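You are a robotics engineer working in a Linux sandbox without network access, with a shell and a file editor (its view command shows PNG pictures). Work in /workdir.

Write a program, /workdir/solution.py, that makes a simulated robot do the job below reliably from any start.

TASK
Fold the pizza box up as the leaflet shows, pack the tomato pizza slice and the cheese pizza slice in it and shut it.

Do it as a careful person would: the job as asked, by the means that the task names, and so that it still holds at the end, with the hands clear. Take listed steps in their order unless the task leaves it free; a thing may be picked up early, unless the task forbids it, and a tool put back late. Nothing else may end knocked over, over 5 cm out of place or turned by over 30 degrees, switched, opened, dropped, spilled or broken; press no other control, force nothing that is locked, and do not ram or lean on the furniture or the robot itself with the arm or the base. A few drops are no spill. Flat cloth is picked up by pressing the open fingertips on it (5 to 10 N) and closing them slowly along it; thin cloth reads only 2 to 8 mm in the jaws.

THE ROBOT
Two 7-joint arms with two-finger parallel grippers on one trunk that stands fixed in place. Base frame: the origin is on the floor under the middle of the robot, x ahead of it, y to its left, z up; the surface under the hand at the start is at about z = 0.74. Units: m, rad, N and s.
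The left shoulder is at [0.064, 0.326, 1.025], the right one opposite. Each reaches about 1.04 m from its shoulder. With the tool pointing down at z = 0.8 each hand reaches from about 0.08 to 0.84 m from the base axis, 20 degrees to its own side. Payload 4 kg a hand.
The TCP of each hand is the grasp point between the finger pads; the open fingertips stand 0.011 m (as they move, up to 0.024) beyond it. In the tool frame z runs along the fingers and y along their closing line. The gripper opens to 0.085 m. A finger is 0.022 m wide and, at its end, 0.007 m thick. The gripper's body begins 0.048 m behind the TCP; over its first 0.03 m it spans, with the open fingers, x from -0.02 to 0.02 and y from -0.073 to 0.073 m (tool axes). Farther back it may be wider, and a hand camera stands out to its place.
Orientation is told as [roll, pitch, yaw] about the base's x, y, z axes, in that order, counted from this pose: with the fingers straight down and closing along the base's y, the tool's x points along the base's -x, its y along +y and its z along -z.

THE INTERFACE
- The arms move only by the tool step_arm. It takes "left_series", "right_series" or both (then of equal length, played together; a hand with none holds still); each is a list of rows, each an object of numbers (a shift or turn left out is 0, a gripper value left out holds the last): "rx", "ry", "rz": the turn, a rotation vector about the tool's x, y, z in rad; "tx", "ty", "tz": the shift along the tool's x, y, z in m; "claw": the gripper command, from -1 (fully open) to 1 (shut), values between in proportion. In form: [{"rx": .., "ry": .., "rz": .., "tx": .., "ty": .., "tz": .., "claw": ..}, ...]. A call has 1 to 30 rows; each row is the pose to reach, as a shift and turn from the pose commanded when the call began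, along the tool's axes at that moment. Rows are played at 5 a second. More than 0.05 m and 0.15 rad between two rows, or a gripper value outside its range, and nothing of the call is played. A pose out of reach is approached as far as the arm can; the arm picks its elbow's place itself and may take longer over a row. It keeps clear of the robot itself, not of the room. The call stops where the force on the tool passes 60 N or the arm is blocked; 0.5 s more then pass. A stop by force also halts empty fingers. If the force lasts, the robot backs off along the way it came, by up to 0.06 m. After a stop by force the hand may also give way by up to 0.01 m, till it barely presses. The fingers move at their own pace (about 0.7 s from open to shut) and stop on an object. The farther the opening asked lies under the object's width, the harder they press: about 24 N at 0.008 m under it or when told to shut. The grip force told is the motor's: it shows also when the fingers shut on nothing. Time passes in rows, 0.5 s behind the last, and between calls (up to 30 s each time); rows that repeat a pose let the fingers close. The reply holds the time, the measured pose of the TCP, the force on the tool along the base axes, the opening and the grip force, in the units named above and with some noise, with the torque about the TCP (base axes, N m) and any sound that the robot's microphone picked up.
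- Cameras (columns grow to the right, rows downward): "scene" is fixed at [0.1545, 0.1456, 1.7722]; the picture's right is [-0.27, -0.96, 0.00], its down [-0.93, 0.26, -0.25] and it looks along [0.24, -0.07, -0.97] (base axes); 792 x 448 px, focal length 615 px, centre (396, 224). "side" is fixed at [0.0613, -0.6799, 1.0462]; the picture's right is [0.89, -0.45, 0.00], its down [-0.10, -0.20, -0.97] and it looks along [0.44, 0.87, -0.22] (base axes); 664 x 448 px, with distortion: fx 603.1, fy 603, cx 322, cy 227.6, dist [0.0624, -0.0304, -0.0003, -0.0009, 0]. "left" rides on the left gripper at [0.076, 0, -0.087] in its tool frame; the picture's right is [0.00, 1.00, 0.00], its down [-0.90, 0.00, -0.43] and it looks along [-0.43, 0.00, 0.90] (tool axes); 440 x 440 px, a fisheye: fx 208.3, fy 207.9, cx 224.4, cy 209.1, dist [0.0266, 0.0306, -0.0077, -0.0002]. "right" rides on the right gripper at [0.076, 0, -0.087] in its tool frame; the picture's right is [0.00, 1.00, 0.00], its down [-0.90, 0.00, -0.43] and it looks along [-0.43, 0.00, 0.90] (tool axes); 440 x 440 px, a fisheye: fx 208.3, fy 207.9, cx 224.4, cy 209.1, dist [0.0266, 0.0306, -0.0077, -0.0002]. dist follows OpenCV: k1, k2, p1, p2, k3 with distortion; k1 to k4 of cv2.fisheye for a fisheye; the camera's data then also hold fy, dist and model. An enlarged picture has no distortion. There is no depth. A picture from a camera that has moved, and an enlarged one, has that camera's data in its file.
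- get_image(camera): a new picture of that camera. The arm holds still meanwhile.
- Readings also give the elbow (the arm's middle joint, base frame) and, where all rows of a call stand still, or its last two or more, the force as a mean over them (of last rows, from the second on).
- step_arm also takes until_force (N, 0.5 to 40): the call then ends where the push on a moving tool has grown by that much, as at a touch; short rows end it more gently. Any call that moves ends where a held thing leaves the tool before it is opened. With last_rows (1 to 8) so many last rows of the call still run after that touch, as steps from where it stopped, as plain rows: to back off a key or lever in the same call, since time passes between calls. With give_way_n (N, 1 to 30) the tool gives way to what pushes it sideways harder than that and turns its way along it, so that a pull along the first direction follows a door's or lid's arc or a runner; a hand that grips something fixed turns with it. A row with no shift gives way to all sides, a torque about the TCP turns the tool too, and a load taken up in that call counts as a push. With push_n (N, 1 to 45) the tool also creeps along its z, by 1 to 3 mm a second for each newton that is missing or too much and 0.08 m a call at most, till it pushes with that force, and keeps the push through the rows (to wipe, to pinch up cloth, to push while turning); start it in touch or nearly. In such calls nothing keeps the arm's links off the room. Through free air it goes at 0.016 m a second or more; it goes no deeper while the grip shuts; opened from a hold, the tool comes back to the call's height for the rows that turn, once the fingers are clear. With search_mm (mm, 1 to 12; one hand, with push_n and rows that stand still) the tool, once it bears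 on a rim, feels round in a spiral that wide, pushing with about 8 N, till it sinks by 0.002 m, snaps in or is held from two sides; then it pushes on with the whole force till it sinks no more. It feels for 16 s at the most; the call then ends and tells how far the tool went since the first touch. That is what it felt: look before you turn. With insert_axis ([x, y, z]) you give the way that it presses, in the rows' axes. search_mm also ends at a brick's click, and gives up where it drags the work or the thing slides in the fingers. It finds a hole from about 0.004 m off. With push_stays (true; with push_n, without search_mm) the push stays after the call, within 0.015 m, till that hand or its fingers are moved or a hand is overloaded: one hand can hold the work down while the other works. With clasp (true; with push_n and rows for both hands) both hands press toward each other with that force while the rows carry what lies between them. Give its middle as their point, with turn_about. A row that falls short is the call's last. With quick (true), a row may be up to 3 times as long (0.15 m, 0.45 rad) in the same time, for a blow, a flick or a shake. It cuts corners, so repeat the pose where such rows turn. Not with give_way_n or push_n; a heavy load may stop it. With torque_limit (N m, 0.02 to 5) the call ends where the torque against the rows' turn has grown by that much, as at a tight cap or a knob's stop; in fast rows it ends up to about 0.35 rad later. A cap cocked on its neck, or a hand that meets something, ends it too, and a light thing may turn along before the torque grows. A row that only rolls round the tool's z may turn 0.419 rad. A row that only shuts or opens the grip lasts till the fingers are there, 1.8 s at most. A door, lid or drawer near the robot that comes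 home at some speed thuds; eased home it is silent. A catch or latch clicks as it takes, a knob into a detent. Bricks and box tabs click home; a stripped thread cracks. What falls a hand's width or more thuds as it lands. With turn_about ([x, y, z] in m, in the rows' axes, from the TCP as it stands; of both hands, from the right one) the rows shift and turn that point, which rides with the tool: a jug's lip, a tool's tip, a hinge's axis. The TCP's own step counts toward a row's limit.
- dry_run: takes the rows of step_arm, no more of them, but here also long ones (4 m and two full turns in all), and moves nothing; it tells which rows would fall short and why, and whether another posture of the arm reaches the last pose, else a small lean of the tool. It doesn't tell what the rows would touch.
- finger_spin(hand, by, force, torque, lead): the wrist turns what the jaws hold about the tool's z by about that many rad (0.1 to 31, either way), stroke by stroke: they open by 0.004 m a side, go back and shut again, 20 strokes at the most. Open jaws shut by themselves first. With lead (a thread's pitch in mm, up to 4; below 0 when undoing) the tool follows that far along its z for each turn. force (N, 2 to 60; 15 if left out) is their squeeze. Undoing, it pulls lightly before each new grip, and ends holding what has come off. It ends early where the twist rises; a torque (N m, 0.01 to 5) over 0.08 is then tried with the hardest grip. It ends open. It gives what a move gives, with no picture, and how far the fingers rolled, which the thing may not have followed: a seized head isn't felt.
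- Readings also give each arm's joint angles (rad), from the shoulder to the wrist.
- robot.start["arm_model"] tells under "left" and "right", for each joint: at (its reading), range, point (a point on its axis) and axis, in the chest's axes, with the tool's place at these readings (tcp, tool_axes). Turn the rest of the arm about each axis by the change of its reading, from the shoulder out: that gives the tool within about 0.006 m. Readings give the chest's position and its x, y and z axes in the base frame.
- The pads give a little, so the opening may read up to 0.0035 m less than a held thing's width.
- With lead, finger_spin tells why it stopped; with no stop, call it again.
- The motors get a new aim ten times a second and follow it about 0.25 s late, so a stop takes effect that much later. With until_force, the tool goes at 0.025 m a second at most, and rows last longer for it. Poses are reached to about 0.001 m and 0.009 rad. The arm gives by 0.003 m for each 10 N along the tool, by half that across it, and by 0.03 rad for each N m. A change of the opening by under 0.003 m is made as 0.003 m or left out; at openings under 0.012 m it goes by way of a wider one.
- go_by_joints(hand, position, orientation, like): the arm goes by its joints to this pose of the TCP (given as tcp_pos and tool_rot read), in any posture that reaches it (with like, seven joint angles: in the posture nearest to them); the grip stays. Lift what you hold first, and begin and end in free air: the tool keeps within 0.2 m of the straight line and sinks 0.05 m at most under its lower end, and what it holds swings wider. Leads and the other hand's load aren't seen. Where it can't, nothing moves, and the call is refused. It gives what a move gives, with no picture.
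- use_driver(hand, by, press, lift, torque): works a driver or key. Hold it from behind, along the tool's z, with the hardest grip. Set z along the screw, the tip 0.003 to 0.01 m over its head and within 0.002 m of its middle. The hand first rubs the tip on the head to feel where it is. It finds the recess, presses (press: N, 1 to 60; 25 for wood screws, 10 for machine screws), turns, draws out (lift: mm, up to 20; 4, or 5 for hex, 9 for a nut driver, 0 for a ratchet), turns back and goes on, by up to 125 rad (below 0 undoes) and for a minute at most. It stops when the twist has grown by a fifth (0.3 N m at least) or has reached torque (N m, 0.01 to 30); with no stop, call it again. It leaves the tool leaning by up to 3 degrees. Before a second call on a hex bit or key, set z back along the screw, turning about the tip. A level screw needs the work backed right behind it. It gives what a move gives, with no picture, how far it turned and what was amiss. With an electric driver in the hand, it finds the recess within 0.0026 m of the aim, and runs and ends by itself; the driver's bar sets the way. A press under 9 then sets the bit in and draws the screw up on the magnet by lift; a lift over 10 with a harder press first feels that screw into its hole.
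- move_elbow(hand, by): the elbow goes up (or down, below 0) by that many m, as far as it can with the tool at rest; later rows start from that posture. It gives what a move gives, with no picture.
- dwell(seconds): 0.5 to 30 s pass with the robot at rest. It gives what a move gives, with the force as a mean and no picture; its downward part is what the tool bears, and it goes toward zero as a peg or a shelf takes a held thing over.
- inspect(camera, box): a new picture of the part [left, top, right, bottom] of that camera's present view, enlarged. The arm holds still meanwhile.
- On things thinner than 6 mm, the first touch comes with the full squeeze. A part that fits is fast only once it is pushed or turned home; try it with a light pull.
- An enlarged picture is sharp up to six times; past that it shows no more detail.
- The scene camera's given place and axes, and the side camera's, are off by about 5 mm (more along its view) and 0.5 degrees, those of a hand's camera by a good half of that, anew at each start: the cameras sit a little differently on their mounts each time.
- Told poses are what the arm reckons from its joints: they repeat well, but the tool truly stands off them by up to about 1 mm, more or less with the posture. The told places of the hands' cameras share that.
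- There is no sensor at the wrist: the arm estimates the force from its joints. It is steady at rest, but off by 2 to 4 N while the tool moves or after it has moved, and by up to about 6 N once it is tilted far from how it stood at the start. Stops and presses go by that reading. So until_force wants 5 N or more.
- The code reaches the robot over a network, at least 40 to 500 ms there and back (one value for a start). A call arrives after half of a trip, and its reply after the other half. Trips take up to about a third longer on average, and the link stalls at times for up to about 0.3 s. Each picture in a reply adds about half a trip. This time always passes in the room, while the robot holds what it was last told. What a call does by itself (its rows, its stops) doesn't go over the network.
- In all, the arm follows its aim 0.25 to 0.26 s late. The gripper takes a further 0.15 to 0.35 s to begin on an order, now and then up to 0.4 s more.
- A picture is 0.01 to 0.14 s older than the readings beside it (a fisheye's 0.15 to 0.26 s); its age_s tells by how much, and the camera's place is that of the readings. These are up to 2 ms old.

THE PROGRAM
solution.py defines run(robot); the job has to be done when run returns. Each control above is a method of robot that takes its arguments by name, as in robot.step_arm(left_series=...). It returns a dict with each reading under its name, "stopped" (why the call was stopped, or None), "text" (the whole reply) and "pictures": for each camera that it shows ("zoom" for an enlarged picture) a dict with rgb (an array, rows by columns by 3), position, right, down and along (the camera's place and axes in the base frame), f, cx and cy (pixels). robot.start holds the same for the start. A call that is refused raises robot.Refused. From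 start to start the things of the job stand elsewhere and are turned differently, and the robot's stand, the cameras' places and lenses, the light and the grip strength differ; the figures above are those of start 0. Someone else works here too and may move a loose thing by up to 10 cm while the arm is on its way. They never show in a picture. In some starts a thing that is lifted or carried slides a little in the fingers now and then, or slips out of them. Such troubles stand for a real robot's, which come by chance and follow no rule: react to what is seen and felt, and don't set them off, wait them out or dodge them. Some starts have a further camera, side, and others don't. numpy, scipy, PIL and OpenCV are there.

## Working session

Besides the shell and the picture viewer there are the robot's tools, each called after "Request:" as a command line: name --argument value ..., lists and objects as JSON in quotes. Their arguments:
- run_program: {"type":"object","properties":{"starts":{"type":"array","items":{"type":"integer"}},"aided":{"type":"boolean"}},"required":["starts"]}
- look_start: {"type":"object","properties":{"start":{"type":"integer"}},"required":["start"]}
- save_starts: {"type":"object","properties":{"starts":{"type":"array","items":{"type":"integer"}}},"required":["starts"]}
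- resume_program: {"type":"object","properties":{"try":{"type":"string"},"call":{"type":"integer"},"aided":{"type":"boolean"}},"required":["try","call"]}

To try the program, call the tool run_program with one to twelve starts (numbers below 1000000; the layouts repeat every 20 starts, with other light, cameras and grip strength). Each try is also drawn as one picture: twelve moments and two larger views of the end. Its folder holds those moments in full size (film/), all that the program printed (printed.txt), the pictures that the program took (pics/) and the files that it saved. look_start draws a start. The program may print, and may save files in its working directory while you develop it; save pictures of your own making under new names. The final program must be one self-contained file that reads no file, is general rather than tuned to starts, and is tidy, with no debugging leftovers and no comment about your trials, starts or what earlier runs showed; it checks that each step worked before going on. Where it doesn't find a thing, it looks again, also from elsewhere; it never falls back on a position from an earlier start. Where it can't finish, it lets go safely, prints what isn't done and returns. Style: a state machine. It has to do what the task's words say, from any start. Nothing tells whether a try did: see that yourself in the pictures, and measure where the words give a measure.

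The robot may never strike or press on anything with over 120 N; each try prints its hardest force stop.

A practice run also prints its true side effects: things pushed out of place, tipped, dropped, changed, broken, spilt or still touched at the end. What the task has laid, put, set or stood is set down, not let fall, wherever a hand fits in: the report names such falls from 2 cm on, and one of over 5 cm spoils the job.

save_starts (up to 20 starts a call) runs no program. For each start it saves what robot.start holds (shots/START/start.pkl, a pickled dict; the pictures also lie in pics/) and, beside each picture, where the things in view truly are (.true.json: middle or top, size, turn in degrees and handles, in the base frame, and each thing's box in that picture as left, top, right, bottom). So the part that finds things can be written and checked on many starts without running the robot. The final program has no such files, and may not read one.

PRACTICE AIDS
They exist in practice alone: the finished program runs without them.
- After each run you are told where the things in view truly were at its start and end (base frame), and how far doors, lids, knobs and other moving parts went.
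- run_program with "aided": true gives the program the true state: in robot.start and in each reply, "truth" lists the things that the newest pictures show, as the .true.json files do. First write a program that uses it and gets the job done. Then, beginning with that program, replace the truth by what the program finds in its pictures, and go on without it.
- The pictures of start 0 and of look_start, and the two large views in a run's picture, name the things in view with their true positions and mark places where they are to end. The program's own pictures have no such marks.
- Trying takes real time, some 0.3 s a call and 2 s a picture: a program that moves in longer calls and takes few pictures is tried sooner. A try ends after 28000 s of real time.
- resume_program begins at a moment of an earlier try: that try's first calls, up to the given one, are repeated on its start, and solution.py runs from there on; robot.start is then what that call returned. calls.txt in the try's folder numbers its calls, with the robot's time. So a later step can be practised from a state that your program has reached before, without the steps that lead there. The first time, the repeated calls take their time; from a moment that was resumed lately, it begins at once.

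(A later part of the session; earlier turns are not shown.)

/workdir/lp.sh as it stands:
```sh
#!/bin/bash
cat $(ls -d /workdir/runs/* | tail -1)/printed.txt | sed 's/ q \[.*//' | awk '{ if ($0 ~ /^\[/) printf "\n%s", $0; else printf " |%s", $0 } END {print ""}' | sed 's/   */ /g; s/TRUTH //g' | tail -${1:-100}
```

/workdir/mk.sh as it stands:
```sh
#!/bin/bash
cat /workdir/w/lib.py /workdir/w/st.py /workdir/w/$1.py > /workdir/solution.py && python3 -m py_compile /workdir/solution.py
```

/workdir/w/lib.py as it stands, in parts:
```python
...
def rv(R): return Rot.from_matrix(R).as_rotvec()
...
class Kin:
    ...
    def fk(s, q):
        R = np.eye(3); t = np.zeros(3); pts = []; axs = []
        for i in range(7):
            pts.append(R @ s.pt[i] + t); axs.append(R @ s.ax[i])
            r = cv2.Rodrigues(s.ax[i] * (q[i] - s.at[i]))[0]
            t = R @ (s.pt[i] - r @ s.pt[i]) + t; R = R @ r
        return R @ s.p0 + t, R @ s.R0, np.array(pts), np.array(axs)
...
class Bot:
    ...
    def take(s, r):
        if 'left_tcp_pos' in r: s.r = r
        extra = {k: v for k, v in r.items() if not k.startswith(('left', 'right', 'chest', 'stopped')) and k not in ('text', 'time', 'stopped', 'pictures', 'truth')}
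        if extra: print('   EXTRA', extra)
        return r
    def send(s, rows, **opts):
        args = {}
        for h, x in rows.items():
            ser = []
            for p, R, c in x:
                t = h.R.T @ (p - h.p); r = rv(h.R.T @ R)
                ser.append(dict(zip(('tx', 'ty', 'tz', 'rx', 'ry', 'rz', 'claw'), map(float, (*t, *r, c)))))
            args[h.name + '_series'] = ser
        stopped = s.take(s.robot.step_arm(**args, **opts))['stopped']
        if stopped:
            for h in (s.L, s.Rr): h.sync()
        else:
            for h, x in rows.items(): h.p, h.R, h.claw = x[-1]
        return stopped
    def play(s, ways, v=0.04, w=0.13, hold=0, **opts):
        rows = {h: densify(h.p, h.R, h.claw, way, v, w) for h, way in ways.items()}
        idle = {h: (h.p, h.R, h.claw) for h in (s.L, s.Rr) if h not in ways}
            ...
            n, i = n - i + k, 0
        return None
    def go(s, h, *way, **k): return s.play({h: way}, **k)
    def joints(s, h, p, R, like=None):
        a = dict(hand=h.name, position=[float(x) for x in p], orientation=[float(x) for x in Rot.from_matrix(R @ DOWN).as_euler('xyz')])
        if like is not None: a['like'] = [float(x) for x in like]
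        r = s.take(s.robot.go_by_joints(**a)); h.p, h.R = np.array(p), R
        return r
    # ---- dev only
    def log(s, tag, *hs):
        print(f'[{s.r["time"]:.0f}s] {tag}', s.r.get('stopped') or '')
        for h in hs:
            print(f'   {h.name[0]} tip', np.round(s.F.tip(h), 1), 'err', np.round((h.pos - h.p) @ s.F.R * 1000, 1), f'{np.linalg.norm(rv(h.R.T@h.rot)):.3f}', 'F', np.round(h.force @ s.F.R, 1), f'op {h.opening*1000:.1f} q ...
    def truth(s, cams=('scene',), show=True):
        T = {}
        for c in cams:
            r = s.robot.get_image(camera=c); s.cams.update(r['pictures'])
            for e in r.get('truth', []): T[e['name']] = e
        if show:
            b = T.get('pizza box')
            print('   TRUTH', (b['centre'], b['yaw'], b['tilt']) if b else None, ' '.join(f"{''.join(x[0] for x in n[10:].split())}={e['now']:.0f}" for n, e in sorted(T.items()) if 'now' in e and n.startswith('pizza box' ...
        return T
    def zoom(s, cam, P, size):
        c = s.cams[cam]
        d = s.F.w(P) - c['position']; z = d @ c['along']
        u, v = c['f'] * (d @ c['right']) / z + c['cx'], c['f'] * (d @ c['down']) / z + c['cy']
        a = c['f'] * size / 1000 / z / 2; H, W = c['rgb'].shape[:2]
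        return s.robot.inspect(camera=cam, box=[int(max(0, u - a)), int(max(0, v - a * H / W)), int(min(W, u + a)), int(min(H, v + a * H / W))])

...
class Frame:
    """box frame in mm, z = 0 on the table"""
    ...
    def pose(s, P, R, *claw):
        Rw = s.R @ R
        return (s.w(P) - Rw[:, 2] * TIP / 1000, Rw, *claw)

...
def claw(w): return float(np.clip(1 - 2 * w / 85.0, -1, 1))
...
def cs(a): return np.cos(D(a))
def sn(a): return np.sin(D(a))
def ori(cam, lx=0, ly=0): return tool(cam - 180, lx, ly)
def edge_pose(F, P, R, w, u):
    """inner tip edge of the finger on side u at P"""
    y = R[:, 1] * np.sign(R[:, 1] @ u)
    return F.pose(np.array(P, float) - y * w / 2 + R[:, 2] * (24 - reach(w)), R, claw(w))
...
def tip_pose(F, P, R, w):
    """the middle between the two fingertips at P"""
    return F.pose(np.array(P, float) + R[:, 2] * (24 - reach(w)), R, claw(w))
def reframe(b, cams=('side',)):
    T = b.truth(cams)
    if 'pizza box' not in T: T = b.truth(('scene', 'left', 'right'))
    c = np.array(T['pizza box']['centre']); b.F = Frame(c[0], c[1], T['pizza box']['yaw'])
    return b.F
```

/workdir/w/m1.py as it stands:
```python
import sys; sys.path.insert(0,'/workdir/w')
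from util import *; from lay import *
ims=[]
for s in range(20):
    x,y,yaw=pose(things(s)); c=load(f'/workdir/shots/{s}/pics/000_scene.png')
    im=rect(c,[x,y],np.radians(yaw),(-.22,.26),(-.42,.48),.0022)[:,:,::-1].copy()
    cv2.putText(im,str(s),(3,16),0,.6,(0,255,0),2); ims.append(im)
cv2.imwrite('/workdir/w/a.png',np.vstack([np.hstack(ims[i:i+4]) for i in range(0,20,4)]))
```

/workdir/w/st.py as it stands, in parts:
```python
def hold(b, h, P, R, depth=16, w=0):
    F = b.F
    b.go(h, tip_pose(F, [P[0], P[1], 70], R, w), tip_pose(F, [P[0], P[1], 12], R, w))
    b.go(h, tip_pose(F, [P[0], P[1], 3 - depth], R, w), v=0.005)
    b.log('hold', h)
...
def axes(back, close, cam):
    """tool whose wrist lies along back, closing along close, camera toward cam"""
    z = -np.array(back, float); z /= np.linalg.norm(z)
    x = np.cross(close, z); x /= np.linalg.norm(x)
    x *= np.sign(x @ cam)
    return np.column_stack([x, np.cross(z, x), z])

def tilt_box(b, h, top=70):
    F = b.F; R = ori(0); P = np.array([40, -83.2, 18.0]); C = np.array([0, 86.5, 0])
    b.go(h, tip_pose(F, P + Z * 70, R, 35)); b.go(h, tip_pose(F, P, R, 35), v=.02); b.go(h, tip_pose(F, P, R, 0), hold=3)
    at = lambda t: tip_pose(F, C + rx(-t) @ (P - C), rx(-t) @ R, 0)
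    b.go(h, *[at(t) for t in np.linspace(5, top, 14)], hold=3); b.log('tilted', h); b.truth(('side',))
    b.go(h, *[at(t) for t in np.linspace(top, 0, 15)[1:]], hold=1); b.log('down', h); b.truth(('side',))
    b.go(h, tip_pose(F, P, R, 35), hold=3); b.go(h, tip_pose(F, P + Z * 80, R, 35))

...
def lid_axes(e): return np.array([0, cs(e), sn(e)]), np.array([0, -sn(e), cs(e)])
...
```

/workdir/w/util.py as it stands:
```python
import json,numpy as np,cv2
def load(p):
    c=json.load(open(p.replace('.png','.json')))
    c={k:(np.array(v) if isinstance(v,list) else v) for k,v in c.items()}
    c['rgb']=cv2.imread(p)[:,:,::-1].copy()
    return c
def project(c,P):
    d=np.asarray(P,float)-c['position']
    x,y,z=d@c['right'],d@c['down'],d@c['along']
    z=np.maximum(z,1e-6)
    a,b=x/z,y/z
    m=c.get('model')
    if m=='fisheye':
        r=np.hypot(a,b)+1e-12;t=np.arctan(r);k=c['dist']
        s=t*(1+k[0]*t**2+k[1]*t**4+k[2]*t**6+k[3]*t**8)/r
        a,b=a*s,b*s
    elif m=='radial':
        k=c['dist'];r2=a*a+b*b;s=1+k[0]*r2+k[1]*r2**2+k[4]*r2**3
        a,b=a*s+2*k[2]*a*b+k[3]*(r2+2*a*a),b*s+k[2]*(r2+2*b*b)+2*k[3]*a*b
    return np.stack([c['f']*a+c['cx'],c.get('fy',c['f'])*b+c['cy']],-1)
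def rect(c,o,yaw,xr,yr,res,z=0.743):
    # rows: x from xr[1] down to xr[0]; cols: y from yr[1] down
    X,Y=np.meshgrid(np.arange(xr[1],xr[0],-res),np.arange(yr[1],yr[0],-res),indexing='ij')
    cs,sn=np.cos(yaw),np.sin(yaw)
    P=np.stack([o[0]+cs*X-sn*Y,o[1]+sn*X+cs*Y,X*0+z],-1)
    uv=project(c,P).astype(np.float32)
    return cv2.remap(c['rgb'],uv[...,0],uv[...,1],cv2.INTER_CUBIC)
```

View /workdir/start0/pics/000_scene.png

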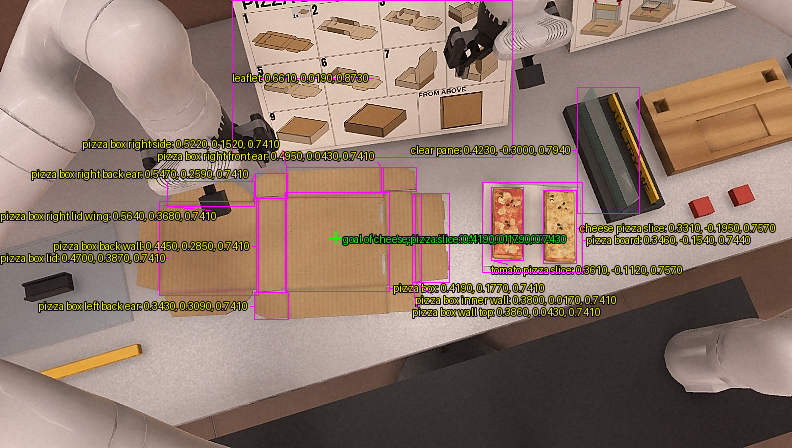

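```bash
cd /workdir && ls runs/034_start1 runs/034_start1/pics | head -60; tail -45 runs/034_start1/calls.txt | cut -c1-160; ./lp.sh 40
```

```text
runs/034_start1:
calls.txt
film
film.png
pics
printed.txt
solution.py

runs/034_start1/pics:
210_side.json
210_side.png
211_side.json
211_side.png
218_side.json
218_side.png
220_side.json
220_side.png
225_side.json
225_side.png
232_side.json
232_side.png
234_side.json
234_side.png
235_zoom.json
235_zoom.png
238_side.json
238_side.png
239_zoom.json
239_zoom.png
242_side.json
242_side.png
244_side.json
244_side.png
249_side.json
249_side.png
252_side.json
252_side.png
253_zoom.json
253_zoom.png
255_side.json
255_side.png
256_zoom.json
256_zoom.png
259_side.json
259_side.png
261_side.json
261_side.png
262_zoom.json
262_zoom.png
179 318.1 s step_arm
180 320.3 s step_arm
181 324.3 s step_arm
182 324.4 s get_image
183 328.1 s step_arm
184 328.2 s get_image
185 330.3 s step_arm
186 331.3 s step_arm
187 334.6 s step_arm
188 334.7 s get_image
189 336.5 s step_arm
190 337.9 s step_arm
191 339.9 s step_arm
192 343.2 s step_arm
193 344.8 s step_arm
194 348.7 s step_arm
195 348.9 s get_image
196 350.9 s step_arm
197 351.1 s get_image
198 351.2 s inspect
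199 357.1 s step_arm
200 357.2 s get_image
201 357.4 s inspect
202 360.5 s step_arm
203 362.3 s step_arm
204 362.4 s get_image
205 363.7 s step_arm
206 363.8 s get_image
207 365.6 s step_arm
208 368.8 s step_arm
209 370.2 s step_arm
210 374.0 s step_arm
211 374.1 s get_image
212 376.2 s step_arm
213 376.3 s get_image
214 376.5 s inspect
215 378.4 s step_arm
216 378.5 s get_image
217 378.7 s inspect
218 381.7 s step_arm
219 383.8 s step_arm
220 383.9 s get_image
221 385.1 s step_arm
222 385.3 s get_image
223 385.4 s inspect
 | ([0.415, 0.179, 0.742], -1.0, 0) fw=89 iw=86 lbe=88 ls=90 rbe=87 rs=90 wt=93
[324s] tilted | l tip [ 39.7 45.6 166.5] err [-0.5 0.4 1.2] 0.013 F [-5.4 -2.9 1.2] op 9.6 | ([0.416, 0.24, 0.823], -1.0, 68) bw=67 fw=90 iw=88 lbe=88 ls=90 l=1 rbe=88 rs=90 wt=93
[328s] down | l tip [ 39.9 -82.6 18.3] err [-0.2 0.5 0.5] 0.004 F [-3.1 0.6 3. ] op 9.6 | ([0.415, 0.18, 0.742], -1.0, 0) bw=21 fw=90 iw=88 lbe=87 ls=90 l=-1 rbe=86 rs=90 wt=92 | ([0.415, 0.179, 0.741], -1.0, 0) bw=21 fw=89 iw=88 ls=90 l=-1 rbe=86 rs=90 wt=91
[349s] upright | l tip [ 99.5 43. 163.2] err [-0.6 -0.5 0.4] 0.003 F [-2.4 -0. -1.2] op 50.4 | ([0.415, 0.179, 0.742], -1.0, 0) bw=21 fw=90 iw=90 lbe=87 ls=90 l=-1 rbe=86 rs=90 wt=91
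[351s] gripped | l tip [ 98.4 67.5 163.6] err [-0.6 -0.4 -0.1] 0.005 F [-0.7 -0. -0.9] op 0.0 | ([0.415, 0.179, 0.742], -1.0, 0) bw=21 fw=90 iw=90 lbe=87 ls=90 l=-1 rbe=86 rs=90 wt=91
[357s] twisted | l tip [ 69.1 47.4 160.1] err [-0.6 -0.2 0. ] 0.002 F [-0.3 1. -0.4] op 0.0 | ([0.415, 0.179, 0.742], -1.0, 0) bw=21 fw=90 iw=90 lbe=87 ls=90 l=-1 rbe=86 rfe=90 rs=90 wt=91
[362s] open | l tip [ 85.6 48.4 160.5] err [-0.8 0.2 0. ] 0.006 F [-0.1 -0.3 -0.2] op 24.0 | ([0.415, 0.179, 0.742], -1.0, 0) bw=21 fw=90 iw=90 lbe=87 ls=90 l=-1 rbe=86 rfe=90 rs=90 wt=91 | ([0.415, 0.179, 0.742], -1.0, 0) bw=21 fw=90 iw=90 lbe=87 ls=90 l=-1 rbe=86 rfe=90 rs=90 wt=91
[374s] upright | l tip [-100.1 43.7 162.7] err [ 0.1 0. -0.1] 0.006 F [-2.6 0.7 1.1] op 50.0 | ([0.415, 0.179, 0.742], -1.0, 0) bw=21 fw=90 iw=90 lbe=87 ls=90 l=-1 rbe=86 rfe=90 rs=90 wt=91
[376s] gripped | l tip [-99.9 67.7 163.6] err [-0.8 -0.2 -0.1] 0.005 F [-1.2 -0.5 -0.9] op 0.0 | ([0.415, 0.179, 0.742], -1.0, 0) bw=21 fw=90 iw=90 lbe=87 ls=90 l=-1 rbe=86 rfe=90 rs=90 wt=91
[378s] twisted | l tip [-95.7 55.4 162.3] err [-32. 9.6 2.5] 1.334 F [-1.6 1.2 0.3] op 0.0 | ([0.415, 0.179, 0.742], -1.0, 0) bw=21 fw=90 iw=90 lbe=87 ls=90 l=-1 rbe=86 rfe=90 rs=90 wt=91
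[384s] open | l tip [-98.7 72. 164.8] err [-15.1 29.2 5.3] 1.330 F [-1.9 1.3 -0.1] op 24.0 | ([0.415, 0.179, 0.742], -1.0, 0) bw=21 fw=90 iw=90 lbe=87 ls=90 l=-1 rbe=86 rfe=90 rs=90 wt=91 | ([0.415, 0.179, 0.742], -1.0, 0) bw=21 fw=90 iw=90 lbe=87 ls=90 l=-1 rbe=86 rfe=90 rs=90 wt=91
```

```bash
cd /workdir
cat > w/k1.py <<'E'
import pickle,sys
exec(open('/workdir/w/lib.py').read()); exec(open('/workdir/w/st.py').read())
S=pickle.load(open('/workdir/shots/1/start.pkl','rb'))
K={n:Kin(S['arm_model'][n],np.array(S['chest position']),S['chest axes']) for n in('left','right')}
if __name__=='__main__':
    print(S.keys())
    for n,k in K.items():
        print(n,k.lim.tolist()); p,R,pts,ax=k.fk(np.array(S[n+'_joint angles'])); print(p,S[n+'_tcp_pos']); print(pts); print(ax)
E
python3 w/k1.py; grep -n "q \[" runs/034_start1/printed.txt | sed 's/.*op/op/' | head -20; python3 - <<'E'
import json
d=json.load(open('/workdir/shots/1/pics/000_scene.true.json'))
for e in d['things']:
    if 'pizza' in e['name'] or 'leaf' in e['name']: print(e)
E
```

```text
dict_keys(['stopped', 'text', 'time', 'left_tcp_pos', 'left_tool_rot', 'left_wrist_force', 'left_ft_torque', 'left_opening', 'left_gripper_force', 'left_joint angles', 'left_elbow', 'right_tcp_pos', 'right_tool_rot', 'right_wrist_force', 'right_ft_torque', 'right_opening', 'right_gripper_force', 'right_joint angles', 'right_elbow', 'chest position', 'chest axes', 'pictures', 'arm_model'])
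left [[-3.05433, 3.05433], [-2.19911, 2.19911], [-3.05433, 3.05433], [0.03491, 2.53073], [-3.05433, 3.05433], [-2.04204, 2.04204], [-3.05433, 3.05433]]
[0.5033 0.2057 1.0429] [0.5029, 0.2055, 1.0425]
[[0.06   0.3303 0.8966]
 [0.0593 0.3356 1.025 ]
 [0.1475 0.353  1.2154]
 [0.2337 0.3585 1.4072]
 [0.4115 0.2557 1.3714]
 [0.5032 0.2061 1.3524]
 [0.5032 0.2059 1.1849]]
[[ 0.      0.     -1.    ]
 [-0.1237  0.9923  0.    ]
 [ 0.4226  0.0527  0.9048]
 [ 0.4195  0.8736 -0.2468]
 [ 0.866  -0.4667 -0.1797]
 [ 0.4742  0.8804 -0.0007]
 [ 0.0007 -0.0011 -1.    ]]
right [[-3.05433, 3.05433], [-2.19911, 2.19911], [-3.05433, 3.05433], [0.03491, 2.53073], [-3.05433, 3.05433], [-2.04204, 2.04204], [-3.05433, 3.05433]]
[ 0.4304 -0.1614  1.0739] [0.4305, -0.1614, 1.0739]
[[ 0.06   -0.3297  0.8966]
 [ 0.0593 -0.335   1.025 ]
 [ 0.1236 -0.3503  1.2248]
 [ 0.1852 -0.3541  1.4261]
 [ 0.3464 -0.2249  1.3983]
 [ 0.4301 -0.1617  1.3834]
 [ 0.4302 -0.1615  1.2159]]
[[ 0.      0.      1.    ]
 [ 0.1355  0.9908  0.    ]
 [-0.3097  0.0424 -0.9499]
 [-0.5617  0.7979  0.2188]
 [-0.7911 -0.5954  0.1402]
 [-0.6013  0.799  -0.0002]
 [-0.001  -0.0005  1.    ]]
op 9.6 q [-1.2  1.8 -1.8  1.8 -2.4 -1.1  2.7]
op 9.6 q [-0.1  1.1 -1.1  1.8 -2.  -1.1  1.7]
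op 50.4 q [-0.1  0.8 -0.8  1.3 -2.6 -1.5 -0.7]
op 0.0 q [-0.1  0.8 -0.8  1.3 -2.6 -1.5 -0.7]
op 0.0 q [-0.1  0.8 -1.2  1.7 -2.1 -1.5  0.7]
op 24.0 q [-0.1  0.8 -1.   1.4 -2.3 -1.6  0.1]
op 50.0 q [-0.5  0.7 -1.8  2.3 -2.2 -1.3  1.4]
op 0.0 q [-0.5  0.7 -1.8  2.3 -2.2 -1.3  1.4]
op 0.0 q [-0.3  0.6 -1.5  2.2 -2.3 -1.3  0.9]
op 24.0 q [-0.6  0.8 -1.9  2.3 -2.2 -1.4  1.6]
{'name': 'pizza box', 'centre': [0.409, 0.178, 0.741], 'size': [0.163, 0.173, 0.003], 'yaw': 0.0, 'tilt': 0, 'foot_top_z': [0.74, 0.743], 'box': [313, 223, 413, 314]}
{'name': 'tomato pizza slice', 'centre': [0.425, -0.104, 0.757], 'size': [0.052, 0.125, 0.018], 'yaw': 1.0, 'tilt': 0, 'foot_top_z': [0.748, 0.766], 'box': [487, 243, 560, 273]}
{'name': 'pizza box inside', 'top': [0.409, 0.18, 0.743], 'size': [0.136, 0.136], 'yaw': 0.0}
{'name': 'cheese pizza slice', 'centre': [0.513, -0.103, 0.757], 'size': [0.052, 0.125, 0.018], 'yaw': 1.0, 'tilt': 0, 'foot_top_z': [0.748, 0.766], 'box': [484, 198, 555, 226]}
{'name': 'pizza box right side', 'centre': [0.515, 0.177, 0.741], 'moves': 'turns', 'axis': [-0.01, -1.0, 0.0], 'pivot': [0.491, 0.178, 0.741], 'now': 0.0, 'shut_open': [90.0, 0.0], 'box': [321, 200, 412, 225]}
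{'name': 'pizza box right back ear', 'centre': [0.516, 0.288, 0.741], 'handles': [[0.512, 0.308, 0.741]], 'moves': 'turns', 'axis': [1.0, -0.01, 0.0], 'pivot': [0.516, 0.261, 0.741], 'now': 0.0, 'shut_open': [90.0, 0.0], 'box': [291, 200, 322, 222]}
{'name': 'pizza box back wall', 'centre': [0.41, 0.289, 0.741], 'moves': 'turns', 'axis': [1.0, -0.01, 0.0], 'pivot': [0.41, 0.265, 0.741], 'now': -0.0, 'shut_open': [90.0, 0.0], 'box': [285, 223, 319, 312]}
{'name': 'pizza box right front ear', 'centre': [0.514, 0.065, 0.741], 'handles': [[0.509, 0.042, 0.741]], 'moves': 'turns', 'axis': [-1.0, 0.01, 0.0], 'pivot': [0.515, 0.094, 0.741], 'now': -0.0, 'shut_open': [90.0, 0.0], 'box': [411, 202, 444, 225]}
{'name': 'pizza board', 'centre': [0.469, -0.103, 0.744], 'size': [0.15, 0.17, 0.008], 'yaw': -89.0, 'tilt': 0, 'foot_top_z': [0.74, 0.748], 'box': [476, 194, 566, 283]}
{'name': 'pizza box front wall', 'centre': [0.408, 0.068, 0.741], 'moves': 'turns', 'axis': [-1.0, 0.01, 0.0], 'pivot': [0.409, 0.092, 0.741], 'now': -0.0, 'shut_open': [90.0, 0.0], 'box': [412, 224, 441, 315]}
{'name': 'leaflet', 'centre': [0.783, 0.156, 0.873], 'size': [0.42, 0.193, 0.265], 'yaw': -104.0, 'tilt': 0, 'foot_top_z': [0.74, 1.005], 'box': [265, 0, 512, 153]}
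{'name': 'pizza box wall top', 'centre': [0.408, 0.04, 0.741], 'moves': 'turns', 'axis': [-1.0, 0.01, 0.0], 'pivot': [0.408, 0.044, 0.741], 'now': 0.0, 'shut_open': [90.0, 0.0], 'box': [439, 227, 444, 312]}
{'name': 'pizza box right lid wing', 'centre': [0.507, 0.397, 0.741], 'handles': [[0.52, 0.408, 0.741]], 'moves': 'turns', 'axis': [-0.01, -1.0, 0.0], 'pivot': [0.488, 0.394, 0.741], 'now': 0.0, 'shut_open': [90.0, 0.0], 'box': [208, 204, 289, 226]}
```

```bash
cd /workdir && python3 - <<'E'
s=open('w/lib.py').read()
s=s.replace("    # ---- dev only\n","""    # ---- dev only
    def dry(s, h, *way):
        ser = []
        for x in way:
            t = h.R.T @ (x[0] - h.p); r = rv(h.R.T @ x[1])
            ser.append(dict(zip(('tx', 'ty', 'tz', 'rx', 'ry', 'rz'), map(float, (*t, *r)))))
        r = s.robot.dry_run(**{h.name + '_series': ser}); print('   DRY', {k: v for k, v in r.items() if k != 'pictures'})
""")
open('w/lib.py','w').write(s)
s=open('w/st.py').read()
s=s.replace("def tilt_box(b, h, top=70):","def tilt_box(b, h, top=70, dwell=0):")
s=s.replace("""b.log('tilted', h); b.truth(('side',))
""","""b.log('tilted', h); b.truth(('side',))
    if dwell: b.take(b.robot.dwell(seconds=dwell))
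""")
s+='''

class Wing:
    def __init__(s, F, sx, e):
        s.F = F; s.x = X * sx; s.a, s.n = lid_axes(e); s.C = np.array([0, 86.5, 1.5]) + s.x * 77.2
    def u(s, t): return s.x * cs(t) + s.n * sn(t)
    def R(s, t, psi): return axes(s.a * cs(psi) + s.u(t) * sn(psi), s.u(t + 90), -s.u(t))
    def grip(s, t, w, up=0, psi=30, S=174, U=22):
        R = s.R(t, psi)
        return tip_pose(s.F, s.C + s.a * S + s.u(t) * U - R[:, 2] * up, R, w)
    def at(s, xo, h, w, rho=0, up=0, psi=22, S=174):
        """finger B's inner tip edge at xo outboard of the crease and h over the lid"""
        R = s.R(-rho, psi)
        return edge_pose(s.F, s.C + s.a * S + s.x * xo + s.n * h - R[:, 2] * up, R, w, s.n)

def lid_angle(b):
    T = b.truth(('side', 'scene')); return T['pizza box back wall']['now'] + T['pizza box lid']['now'] * 0.75

def twist_wing(b, h, sx, top=125, dwell=8):
    W = Wing(b.F, sx, lid_angle(b))
    b.dry(h, W.grip(0, 70, 70), *[W.grip(t, 0) for t in range(0, top + 1, 25)])
    p, R, c = W.grip(0, 70, 70)
    b.go(h, (np.r_[p[:2], max(p[2], h.p[2])], R, c), (p, R, c)); b.go(h, W.grip(0, 70), v=.02)
    b.go(h, W.grip(0, 0), hold=4); b.log('gripped', h); b.truth(('side',))
    b.go(h, *[W.grip(t, 0) for t in np.linspace(7, top, 18)], hold=1); b.log('twisted', h); b.truth(('side',))
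    b.zoom('side', [0, 200, 100], 400)
    b.take(b.robot.dwell(seconds=dwell))
    b.go(h, *[W.grip(t, 0) for t in np.linspace(top, 78, 7)[1:]]); b.go(h, W.grip(78, 24), hold=3); b.log('open', h); b.truth(('side',))
    b.go(h, W.grip(78, 24, 70)); b.truth(('side',))

def pinch_wing(b, h, sx, shut=12, dwell=8):
    W = Wing(b.F, sx, lid_angle(b))
    b.go(h, W.at(30, 50, 70, 10, 60), W.at(30, 50, 70, 25, 60)); b.go(h, W.at(30, 48, 70, 25), v=.02); b.log('in', h); b.truth(('side',))
    for xo, hh, w, rho in ((26, 36, 48, 25), (14, 34, 42, 20), (2, 32, 37, 10), (-8, 28, 30, 0), (-10, 20, 22, 0), (-10, shut - 2, shut, 0)):
        b.go(h, W.at(xo, hh, w, rho), v=.004, hold=3); b.log(f'at {xo} {hh}', h); b.truth(('side',))
    b.zoom('side', [0, 200, 100], 400)
    b.take(b.robot.dwell(seconds=dwell))
    b.go(h, W.at(-10, 34, 40), hold=3); b.go(h, W.at(25, 34, 40), v=.01); b.go(h, W.at(25, 34, 40, 0, 70)); b.truth(('side',))
'''
open('w/st.py','w').write(s)
E
cat > w/e15.py <<'E'
def run(robot):
    b = Bot(robot); L, R = b.L, b.Rr
    F = reframe(b)
    b.go(R, F.pose([-120, -250, 150], ori(180)))
    tilt_box(b, L, 85, 10)
    b.go(L, F.pose([60, 0, 290], ori(90)), F.pose([60, 200, 290], ori(90, 0, 30))); F = reframe(b)
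    b.go(R, F.pose([0, -50, 120], ori(-90, 0, -12), claw(60)))
    hold(b, R, [0, 30], ori(-90, 0, -12), 14, 60)
    twist_wing(b, L, 1)
    pinch_wing(b, L, 1)
    b.go(L, F.pose([0, 280, 250], ori(90, 0, 45)))
    twist_wing(b, L, -1)
    pinch_wing(b, L, -1)
    b.zoom('side', [0, 200, 100], 400)
E
./mk.sh e15
```

```text
(no output)
```

Request:
resume_program --try "033_start1" --call 175 --aided true

```text
start 1: the program ran to its end; ended at 469 s after 97 calls; force stops 0; side effects: carry is still touched; picture: runs/035_start1/film.png
truly, at the start (base frame, m): pizza box middle [0.409, 0.178, 0.741], turned 0.0 degrees; tomato pizza slice middle [0.425, -0.104, 0.757], turned 1.0 degrees; pizza box inside top [0.409, 0.18, 0.743], turned 0.0 degrees; cheese pizza slice middle [0.513, -0.103, 0.757], turned 1.0 degrees; clear pane middle [0.473, -0.25, 0.794], turned 0.0 degrees; pizza box right side middle [0.515, 0.177, 0.741], turned to 0.0 degrees (shut 90.0, open 0.0); pizza box right back ear middle [0.516, 0.288, 0.741], turned to 0.0 degrees (shut 90.0, open 0.0); pizza box back wall middle [0.41, 0.289, 0.741], turned to -0.0 degrees (shut 90.0, open 0.0); pizza box right front ear middle [0.514, 0.065, 0.741], turned to -0.0 degrees (shut 90.0, open 0.0); pizza board middle [0.469, -0.103, 0.744], turned -89.0 degrees; pizza box front wall middle [0.408, 0.068, 0.741], turned to -0.0 degrees (shut 90.0, open 0.0); yellow sign middle [0.473, -0.31, 0.765], turned 0.0 degrees; pane holder middle [0.473, -0.28, 0.752], turned 0.0 degrees; leaflet middle [0.783, 0.156, 0.873], turned -104.0 degrees; pizza box wall top middle [0.408, 0.04, 0.741], turned to 0.0 degrees (shut 90.0, open 0.0); pizza box right lid wing middle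 [0.507, 0.397, 0.741], turned to 0.0 degrees (shut 90.0, open 0.0)
truly, at the end (base frame, m): pizza box middle [0.417, 0.183, 0.741], turned -1.0 degrees; tomato pizza slice middle [0.425, -0.104, 0.757], turned 1.0 degrees; pizza box inside top [0.417, 0.185, 0.743], turned -1.0 degrees; cheese pizza slice middle [0.513, -0.103, 0.757], turned 1.0 degrees; pizza box left back ear middle [0.364, 0.269, 0.766], turned to 86.8 degrees (shut 90.0, open 0.0); pizza box right back ear middle [0.474, 0.267, 0.766], turned to 86.3 degrees (shut 90.0, open 0.0); pizza box back wall middle [0.419, 0.29, 0.755], turned to 33.6 degrees (shut 90.0, open 0.0); pizza box left side middle [0.335, 0.185, 0.766], turned to 89.6 degrees (shut 90.0, open 0.0); pizza box right side middle [0.498, 0.181, 0.766], turned to 89.6 degrees (shut 90.0, open 0.0); pizza box inner wall middle [0.415, 0.104, 0.766], turned to 88.6 degrees (shut 90.0, open 0.0); pizza box wall top middle [0.415, 0.1, 0.789], turned to 90.6 degrees (shut 90.0, open 0.0); pizza box front wall middle [0.414, 0.097, 0.766], turned to 89.4 degrees (shut 90.0, open 0.0); pizza box lid middle [0.422, 0.379, 0.812], turned to -1.2 degrees (shut 90.0, open 0.0); pizza box left lid wing middle [0.326, 0.384, 0.813], turned to 0.3 degrees (shut 90.0, open 0.0); pizza box right lid wing middle [0.517, 0.379, 0.813], turned to 0.2 degrees (shut 90.0, open 0.0); pizza box lid flap middle [0.424, 0.464, 0.866], turned to 0.0 degrees (shut 90.0, open 0.0)
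truly, parts that move: pizza box right side turns from 90 (shut) to 0 (open) degrees: 0 at the start, 0 to 89.7 on the way, 89.6 at the end; pizza box right back ear turns from 90 (shut) to 0 (open) degrees: 0 at the start, 0 to 89.2 on the way, 86.3 at the end; pizza box back wall turns from 90 (shut) to 0 (open) degrees: -0 at the start, -0.1 to 83.6 on the way, 33.6 at the end; pizza box right front ear turns from 90 (shut) to 0 (open) degrees: -0 at the start, -0 to 89.6 on the way, 89.6 at the end; pizza box front wall turns from 90 (shut) to 0 (open) degrees: -0 at the start, -0 to 90.5 on the way, 89.4 at the end; pizza box wall top turns from 90 (shut) to 0 (open) degrees: 0 at the start, 0 to 93.1 on the way, 90.6 at the end; pizza box right lid wing turns from 90 (shut) to 0 (open) degrees: 0 at the start, 0 to 0.2 on the way, 0.2 at the end; pizza box inner wall turns from 90 (shut) to 0 (open) degrees: 86.1 at the start, 86.1 to 88.6 on the way, 88.6 at the end
32.   290.5  265. ] err [-75.   66.9 155.8] 0.698 F [-3.  -0.1 -0.6] op 0.0 q [-1.8  1.1 -1.9  1.8 -2.6 -1.6  1.4]
   TRUTH ([0.416, 0.183, 0.741], -1.0, 0) bw=34 fw=89 iw=88 lbe=87 ls=90 l=-1 rbe=86 rs=90 wt=91
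[439s] open 
   l tip [-147.3  295.3  258.3] err [-72.4  76.9 140.5] 0.698 F [-4.6 -2.   1.5] op 24.0 q [-1.9  1.5 -2.2  2.  -2.5 -1.6  2. ]
   TRUTH ([0.417, 0.183, 0.741], -1.0, 0) bw=34 fw=89 iw=88 lbe=87 ls=90 l=-1 rbe=86 rfe=90 rs=90 wt=91
   TRUTH ([0.417, 0.183, 0.741], -1.0, 0) bw=34 fw=89 iw=88 lbe=87 ls=90 l=-1 rbe=86 rfe=90 rs=90 wt=91
   TRUTH ([0.417, 0.183, 0.741], -1.0, 0) bw=34 fw=89 iw=88 lbe=87 ls=90 l=-1 rbe=86 rfe=90 rs=90 wt=91
[445s] in 
   l tip [-150.7  295.1  245.3] err [-60.1  79.1 136.8] 0.237 F [-5.3 -1.4  1.3] op 70.0 q [-1.6  2.1 -2.6  1.8 -2.5 -1.9  3. ]
   TRUTH ([0.417, 0.183, 0.741], -1.0, 0) bw=34 fw=89 iw=88 lbe=87 ls=90 l=-1 rbe=86 rfe=90 rs=90 wt=91
[447s] at 26 36 
   l tip [-152.   300.9  245. ] err [-59.   79.4 136.2] 0.238 F [-7.  -1.8 -1.2] op 48.0 q [-1.6  2.1 -2.6  1.7 -2.5 -1.9  3. ]
   TRUTH ([0.417, 0.183, 0.741], -1.0, 0) bw=34 fw=89 iw=88 lbe=87 ls=90 l=-1 rbe=86 rfe=90 rs=90 wt=91
[449s] at 14 34 
   l tip [-143.9  300.7  247.3] err [-59.9  78.3 138.1] 0.242 F [-6.5 -1.1  1.2] op 42.0 q [-1.7  2.1 -2.5  1.8 -2.5 -1.9  3. ]
   TRUTH ([0.417, 0.183, 0.741], -1.0, 0) bw=34 fw=89 iw=88 lbe=87 ls=90 l=-1 rbe=86 rfe=90 rs=90 wt=91
[450s] at 2 32 
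   l tip [-135.9  300.8  248.4] err [-60.   77.7 139.3] 0.245 F [-5.6 -2.2 -0.6] op 36.8 q [-1.7  2.  -2.5  1.8 -2.5 -1.8  2.8]
   TRUTH ([0.417, 0.183, 0.741], -1.0, 0) bw=34 fw=89 iw=88 lbe=87 ls=90 l=-1 rbe=86 rfe=90 rs=90 wt=91
[452s] at -8 28 
   l tip [-129.3  301.2  250.2] err [-60.2  77.  141.3] 0.242 F [-4.7 -0.3 -1.1] op 30.0 q [-1.7  1.9 -2.4  1.8 -2.4 -1.8  2.7]
   TRUTH ([0.417, 0.183, 0.741], -1.0, 0) bw=34 fw=89 iw=89 lbe=87 ls=90 l=-1 rbe=86 rfe=90 rs=90 wt=91
[454s] at -10 20 
   l tip [-126.3  303.3  246.9] err [-59.1  76.6 141.1] 0.243 F [-5.2 -2.6 -0.7] op 22.0 q [-1.7  1.9 -2.4  1.8 -2.4 -1.8  2.7]
   TRUTH ([0.417, 0.183, 0.741], -1.0, 0) bw=34 fw=89 iw=89 lbe=87 ls=90 l=-1 rbe=86 rfe=90 rs=90 wt=91
[456s] at -10 10 
   l tip [-125.3  306.1  243.6] err [-58.   76.6 142. ] 0.245 F [-4.7 -1.5 -0.9] op 12.0 q [-1.7  2.  -2.4  1.8 -2.4 -1.8  2.7]
   TRUTH ([0.417, 0.183, 0.741], -1.0, 0) bw=34 fw=89 iw=89 lbe=87 ls=90 l=-1 rbe=86 rfe=90 rs=90 wt=91
   TRUTH ([0.417, 0.183, 0.741], -1.0, 0) bw=34 fw=89 iw=89 lbe=87 ls=90 l=-1 rbe=86 rs=90 wt=91
```

```bash
cd /workdir && cut -c1-420 runs/035_start1/printed.txt | grep -v TRUTH | head -50
```

```text
[324s] tilted 
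   l tip [ 39.6  90.3 172.3] err [-0.6  0.9  1.8] 0.010 F [-5.4 -1.2  1.6] op 9.6 q [-1.2  2.  -1.8  1.7 -2.5 -1.3  2.8]
[339s] down 
   l tip [ 39.9 -82.7  18.7] err [-0.2  0.4  0.9] 0.006 F [-1.4  0.2  2.8] op 9.6 q [-0.1  1.1 -1.1  1.8 -2.  -1.1  1.7]
[353s] hold 
   r tip [ 0.7 30.9 -0.9] err [ 0.8 -0.2 15.3] 0.005 F [-2.5 -6.3 24. ] op 62.4 q [ 0.5  1.2 -1.   1.3 -2.2 -1.   0. ]
   DRY {'stopped': None, 'text': 'left hand would fall short: row 1, 2 (row 1: joint 5, 6 at its end (1 is at the shoulder); short by 0.065 m and 0.489 rad; another posture of the arm reaches the last pose)', 'left hand would fall short': 'row 1, 2 (row 1: joint 5, 6 at its end (1 is at the shoulder); short by 0.065 m and 0.489 rad; another posture of the arm reaches the last pose)', 'truth': [{'name': 'pizza box', '
[359s] gripped 
   l tip [ 70.  204.3 246.4] err [-33.  -32.3 157.6] 0.791 F [-3.  -2.8 -1.5] op 0.0 q [-0.8  1.  -1.2  1.1 -2.9 -1.8  0.8]
[364s] twisted 
   l tip [ 33.1 210.4 235.7] err [-36.8  -8.  117.7] 0.793 F [-3.9 -3.8  0.8] op 0.0 q [-1.6  1.5 -1.9  2.  -2.3 -1.   2.3]
[378s] open 
   l tip [ 43.1 202.5 248.8] err [-48.  -17.2 133. ] 0.791 F [-5.2 -1.7  0.8] op 24.0 q [-1.5  1.  -1.8  1.8 -2.5 -1.1  1.7]
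[386s] in 
   l tip [ 51.  195.5 247. ] err [-38.6 -24.8 145.9] 0.791 F [-4.1 -1.5 -1.7] op 70.4 q [-1.   1.2 -1.3  1.1 -2.9 -1.8  0.3]
[388s] at 26 36 
   l tip [ 54.9 199.6 249.4] err [-37.1 -26.3 148. ] 0.791 F [-4.  -1.5 -0.9] op 48.4 q [-0.9  1.2 -1.3  1.1 -2.9 -1.9  0.3]
[390s] at 14 34 
   l tip [ 49.  204.1 244. ] err [-35.1 -22.7 142.4] 0.793 F [-2.9 -2.3 -0.7] op 42.4 q [-1.   1.2 -1.4  1.1 -2.9 -1.8  0.4]
[391s] at 2 32 
   l tip [ 44.1 207.2 239.7] err [-33.2 -20.2 138. ] 0.791 F [-1.7 -1.8 -1.4] op 37.2 q [-1.   1.2 -1.4  1.2 -2.8 -1.8  0.5]
[393s] at -8 28 
   l tip [ 40.2 210.8 235.2] err [-31.8 -17.6 133.5] 0.795 F [-3.3 -2.3 -0.1] op 30.4 q [-1.1  1.2 -1.5  1.3 -2.8 -1.7  0.7]
[395s] at -10 20 
   l tip [ 41.4 213.  232.2] err [-28.8 -17.8 133.6] 0.796 F [-4.2 -0.8 -1.7] op 22.4 q [-1.1  1.2 -1.5  1.3 -2.8 -1.7  0.7]
[397s] at -10 10 
   l tip [ 45.  215.4 229. ] err [-25.3 -18.3 134.6] 0.796 F [-3.7 -1.7  0.7] op 12.4 q [-1.   1.2 -1.5  1.2 -2.7 -1.7  0.7]
   DRY {'stopped': None, 'text': 'left hand would fall short: row 1, 2, 3 (row 1: joint 2, 7 at its end (1 is at the shoulder); short by 0.04 m and 0.332 rad; another posture of the arm reaches the last pose)', 'left hand would fall short': 'row 1, 2, 3 (row 1: joint 2, 7 at its end (1 is at the shoulder); short by 0.04 m and 0.332 rad; another posture of the arm reaches the last pose)', 'truth': [{'name': 'pizza box
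[421s] gripped 
   l tip [-146.8  309.5  234.4] err [-44.7  81.2 131.9] 0.698 F [-6.5 -2.8  0.3] op 0.0 q [-1.7  2.2 -2.6  1.7 -2.5 -1.9  3.1]
[425s] twisted 
   l tip [-132.   290.5  265. ] err [-75.   66.9 155.8] 0.698 F [-3.  -0.1 -0.6] op 0.0 q [-1.8  1.1 -1.9  1.8 -2.6 -1.6  1.4]
[439s] open 
   l tip [-147.3  295.3  258.3] err [-72.4  76.9 140.5] 0.698 F [-4.6 -2.   1.5] op 24.0 q [-1.9  1.5 -2.2  2.  -2.5 -1.6  2. ]
[445s] in 
   l tip [-150.7  295.1  245.3] err [-60.1  79.1 136.8] 0.237 F [-5.3 -1.4  1.3] op 70.0 q [-1.6  2.1 -2.6  1.8 -2.5 -1.9  3. ]
[447s] at 26 36 
   l tip [-152.   300.9  245. ] err [-59.   79.4 136.2] 0.238 F [-7.  -1.8 -1.2] op 48.0 q [-1.6  2.1 -2.6  1.7 -2.5 -1.9  3. ]
[449s] at 14 34 
   l tip [-143.9  300.7  247.3] err [-59.9  78.3 138.1] 0.242 F [-6.5 -1.1  1.2] op 42.0 q [-1.7  2.1 -2.5  1.8 -2.5 -1.9  3. ]
[450s] at 2 32 
   l tip [-135.9  300.8  248.4] err [-60.   77.7 139.3] 0.245 F [-5.6 -2.2 -0.6] op 36.8 q [-1.7  2.  -2.5  1.8 -2.5 -1.8  2.8]
[452s] at -8 28 
   l tip [-129.3  301.2  250.2] err [-60.2  77.  141.3] 0.242 F [-4.7 -0.3 -1.1] op 30.0 q [-1.7  1.9 -2.4  1.8 -2.4 -1.8  2.7]
[454s] at -10 20 
   l tip [-126.3  303.3  246.9] err [-59.1  76.6 141.1] 0.243 F [-5.2 -2.6 -0.7] op 22.0 q [-1.7  1.9 -2.4  1.8 -2.4 -1.8  2.7]
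[456s] at -10 10 
   l tip [-125.3  306.1  243.6] err [-58.   76.6 142. ] 0.245 F [-4.7 -1.5 -0.9] op 12.0 q [-1.7  2.  -2.4  1.8 -2.4 -1.8  2.7]
```

View /workdir/runs/035_start1/film.png

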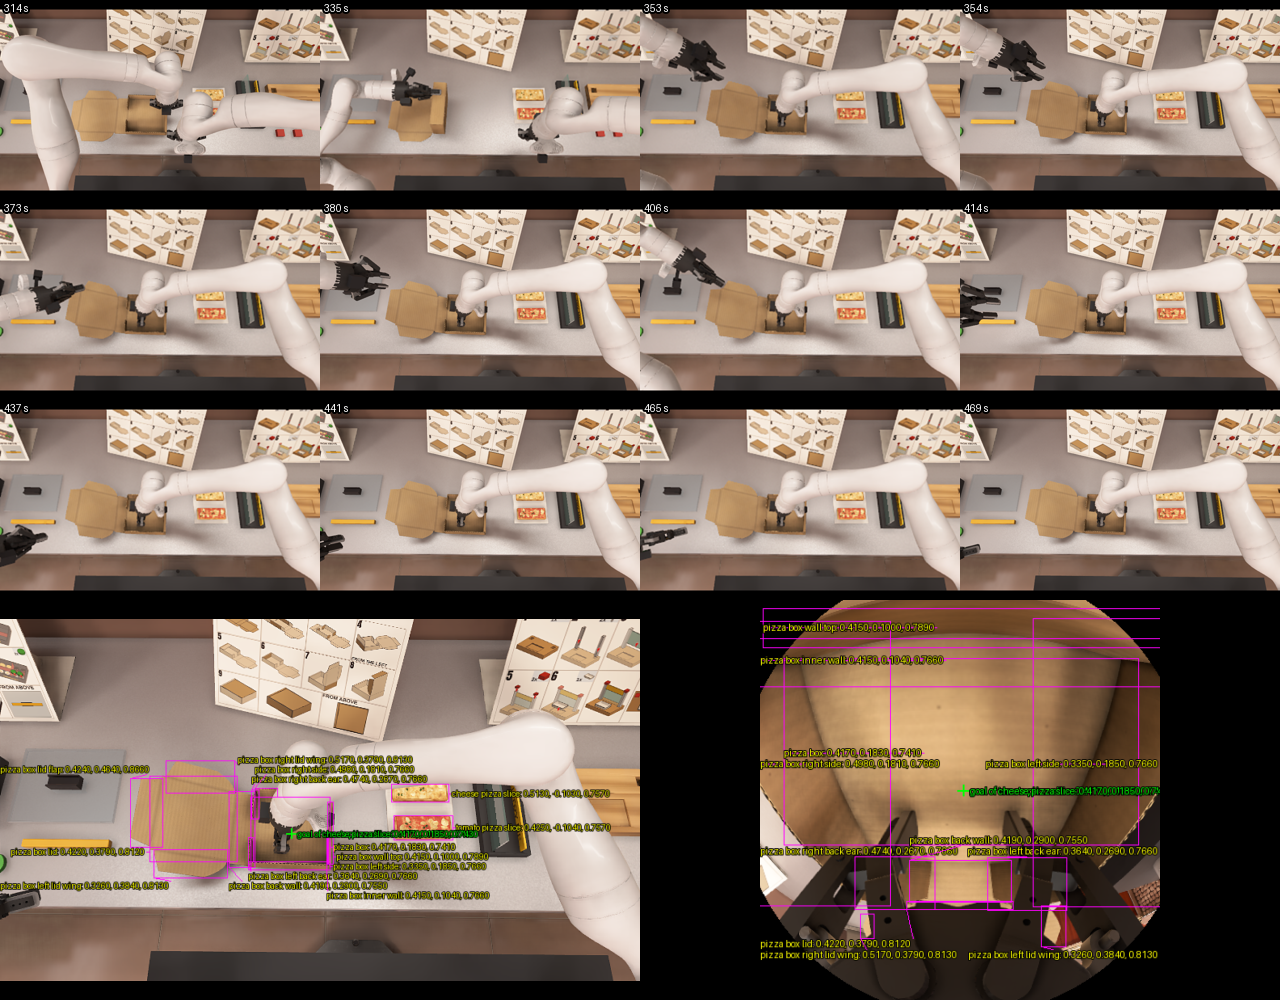

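```bash
cd /workdir
python3 - <<'E'
s=open('w/lib.py').read()
s=s.replace("""            for h, x in rows.items(): h.p, h.R, h.claw = x[-1]
        return stopped""","""            for h, x in rows.items(): h.p, h.R, h.claw = x[-1]
            for h in rows:
                if np.linalg.norm(rv(h.R.T @ h.rot)) > 0.12 or np.linalg.norm(h.p - h.pos) > 0.035: raise RuntimeError('short: ' + s.r['text'])
        return stopped""")
s=s.replace("print('   DRY', {k: v for k, v in r.items() if k != 'pictures'})","print('   DRY', r['text'][:300])")
open('w/lib.py','w').write(s)
E
cat > w/e16.py <<'E'
def run(robot):
    b = Bot(robot); L, R = b.L, b.Rr
    F = reframe(b)
    b.go(R, F.pose([-120, -250, 150], ori(180)))
    h = L; Rr = ori(0); P = np.array([40, -83.2, 18.0])
    b.go(h, tip_pose(F, P + Z * 70, Rr, 35)); b.go(h, tip_pose(F, P, Rr, 35), v=.02); b.go(h, tip_pose(F, P, Rr, 0), hold=3)
    G = Frame(F.o[0] + 0.07, F.o[1] + 0.0, 0)
    b.go(h, tip_pose(G, P, Rr, 0), v=.01, w=.03); b.log('moved', h); b.truth(('side',))
    G = Frame(F.o[0] + 0.09, F.o[1] + 0.0, 33)
    b.go(h, tip_pose(G, P, Rr, 0), v=.01, w=.03); b.log('moved', h); b.truth(('side',))
    b.go(h, tip_pose(G, P, Rr, 35), hold=3); b.go(h, tip_pose(G, P + Z * 100, Rr, 35)); b.truth(('side',))
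E
./mk.sh e16; python3 w/lay.py; python3 w/m1.py
```

```text
0 0.419 0.177 -13.7 nb [0.32 0.32] nw [0.35 0.43] board [   7 -339] -6 maxY -246.0 leaf ([272, -96], -84) {}
1 0.409 0.178   0.0 nb [0.28 0.29] nw [0.28 0.41] board [  60 -281] -89 maxY -205.0 leaf ([374, -22], -104) {}
2 0.502 0.111 -19.2 nb [0.42 0.26] nw [0.45 0.37] board [  49 -312] -63 maxY -206.0 leaf None {}
3 0.425 0.212  29.0 nb [0.26 0.25] nw [0.2  0.35] board [-200 -233] 65 maxY -129.0 leaf None {}
4 0.462 0.139  27.0 nb [0.3  0.18] nw [0.24 0.28] board [-131 -264] -45 maxY -151.0 leaf ([292, -97], -122) {}
5 0.351 0.188   0.5 nb [0.22 0.3 ] nw [0.22 0.42] board [ 212 -277] -80 maxY -188.0 leaf ([388, 98], -96) {}
6 0.330 0.156  -1.1 nb [0.2  0.27] nw [0.2  0.39] board [ 209 -271] 89 maxY -195.0 leaf ([411, 71], -95) {}
7 0.386 0.113  19.0 nb [0.23 0.18] nw [0.19 0.29] board [  10 -338] -85 maxY -256.0 leaf None {}
8 0.469 0.232   5.1 nb [0.33 0.34] nw [0.32 0.45] board [ -94 -323] 64 maxY -218.0 leaf None {}
9 0.411 0.184  -1.0 nb [0.29 0.3 ] nw [0.29 0.42] board [  70 -340] 68 maxY -239.0 leaf ([304, -140], -87) {}
10 0.438 0.165  -4.0 nb [0.32 0.29] nw [0.32 0.4 ] board [  -3 -323] -87 maxY -244.0 leaf None {}
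11 0.353 0.119  11.0 nb [0.21 0.21] nw [0.18 0.32] board [ 117 -283] 7 maxY -189.0 leaf ([382, 77], -82) {}
12 0.457 0.142  26.0 nb [0.29 0.19] nw [0.24 0.29] board [-121 -280] 51 maxY -168.0 leaf ([326, -77], -120) {}
13 0.428 0.220  26.7 nb [0.26 0.27] nw [0.21 0.37] board [ -30 -283] -89 maxY -206.0 leaf None {}
14 0.450 0.116  -5.6 nb [0.33 0.24] nw [0.34 0.36] board [  54 -311] 75 maxY -216.0 leaf None {}
15 0.502 0.209  23.1 nb [0.34 0.26] nw [0.29 0.37] board [-140 -290] 61 maxY -183.0 leaf None {}
16 0.444 0.233 -10.6 nb [0.34 0.37] nw [0.36 0.48] board [  32 -333] -87 maxY -254.0 leaf None {}
17 0.329 0.156 -10.0 nb [0.22 0.29] nw [0.24 0.41] board [ 172 -298] -85 maxY -216.0 leaf ([344, 182], -61) {}
18 0.385 0.191  -5.2 nb [0.27 0.32] nw [0.28 0.43] board [ 168 -280] -9 maxY -185.0 leaf None {}
19 0.346 0.168 -15.0 nb [0.25 0.31] nw [0.28 0.42] board [ 152 -283] -65 maxY -179.0 leaf None {}
```

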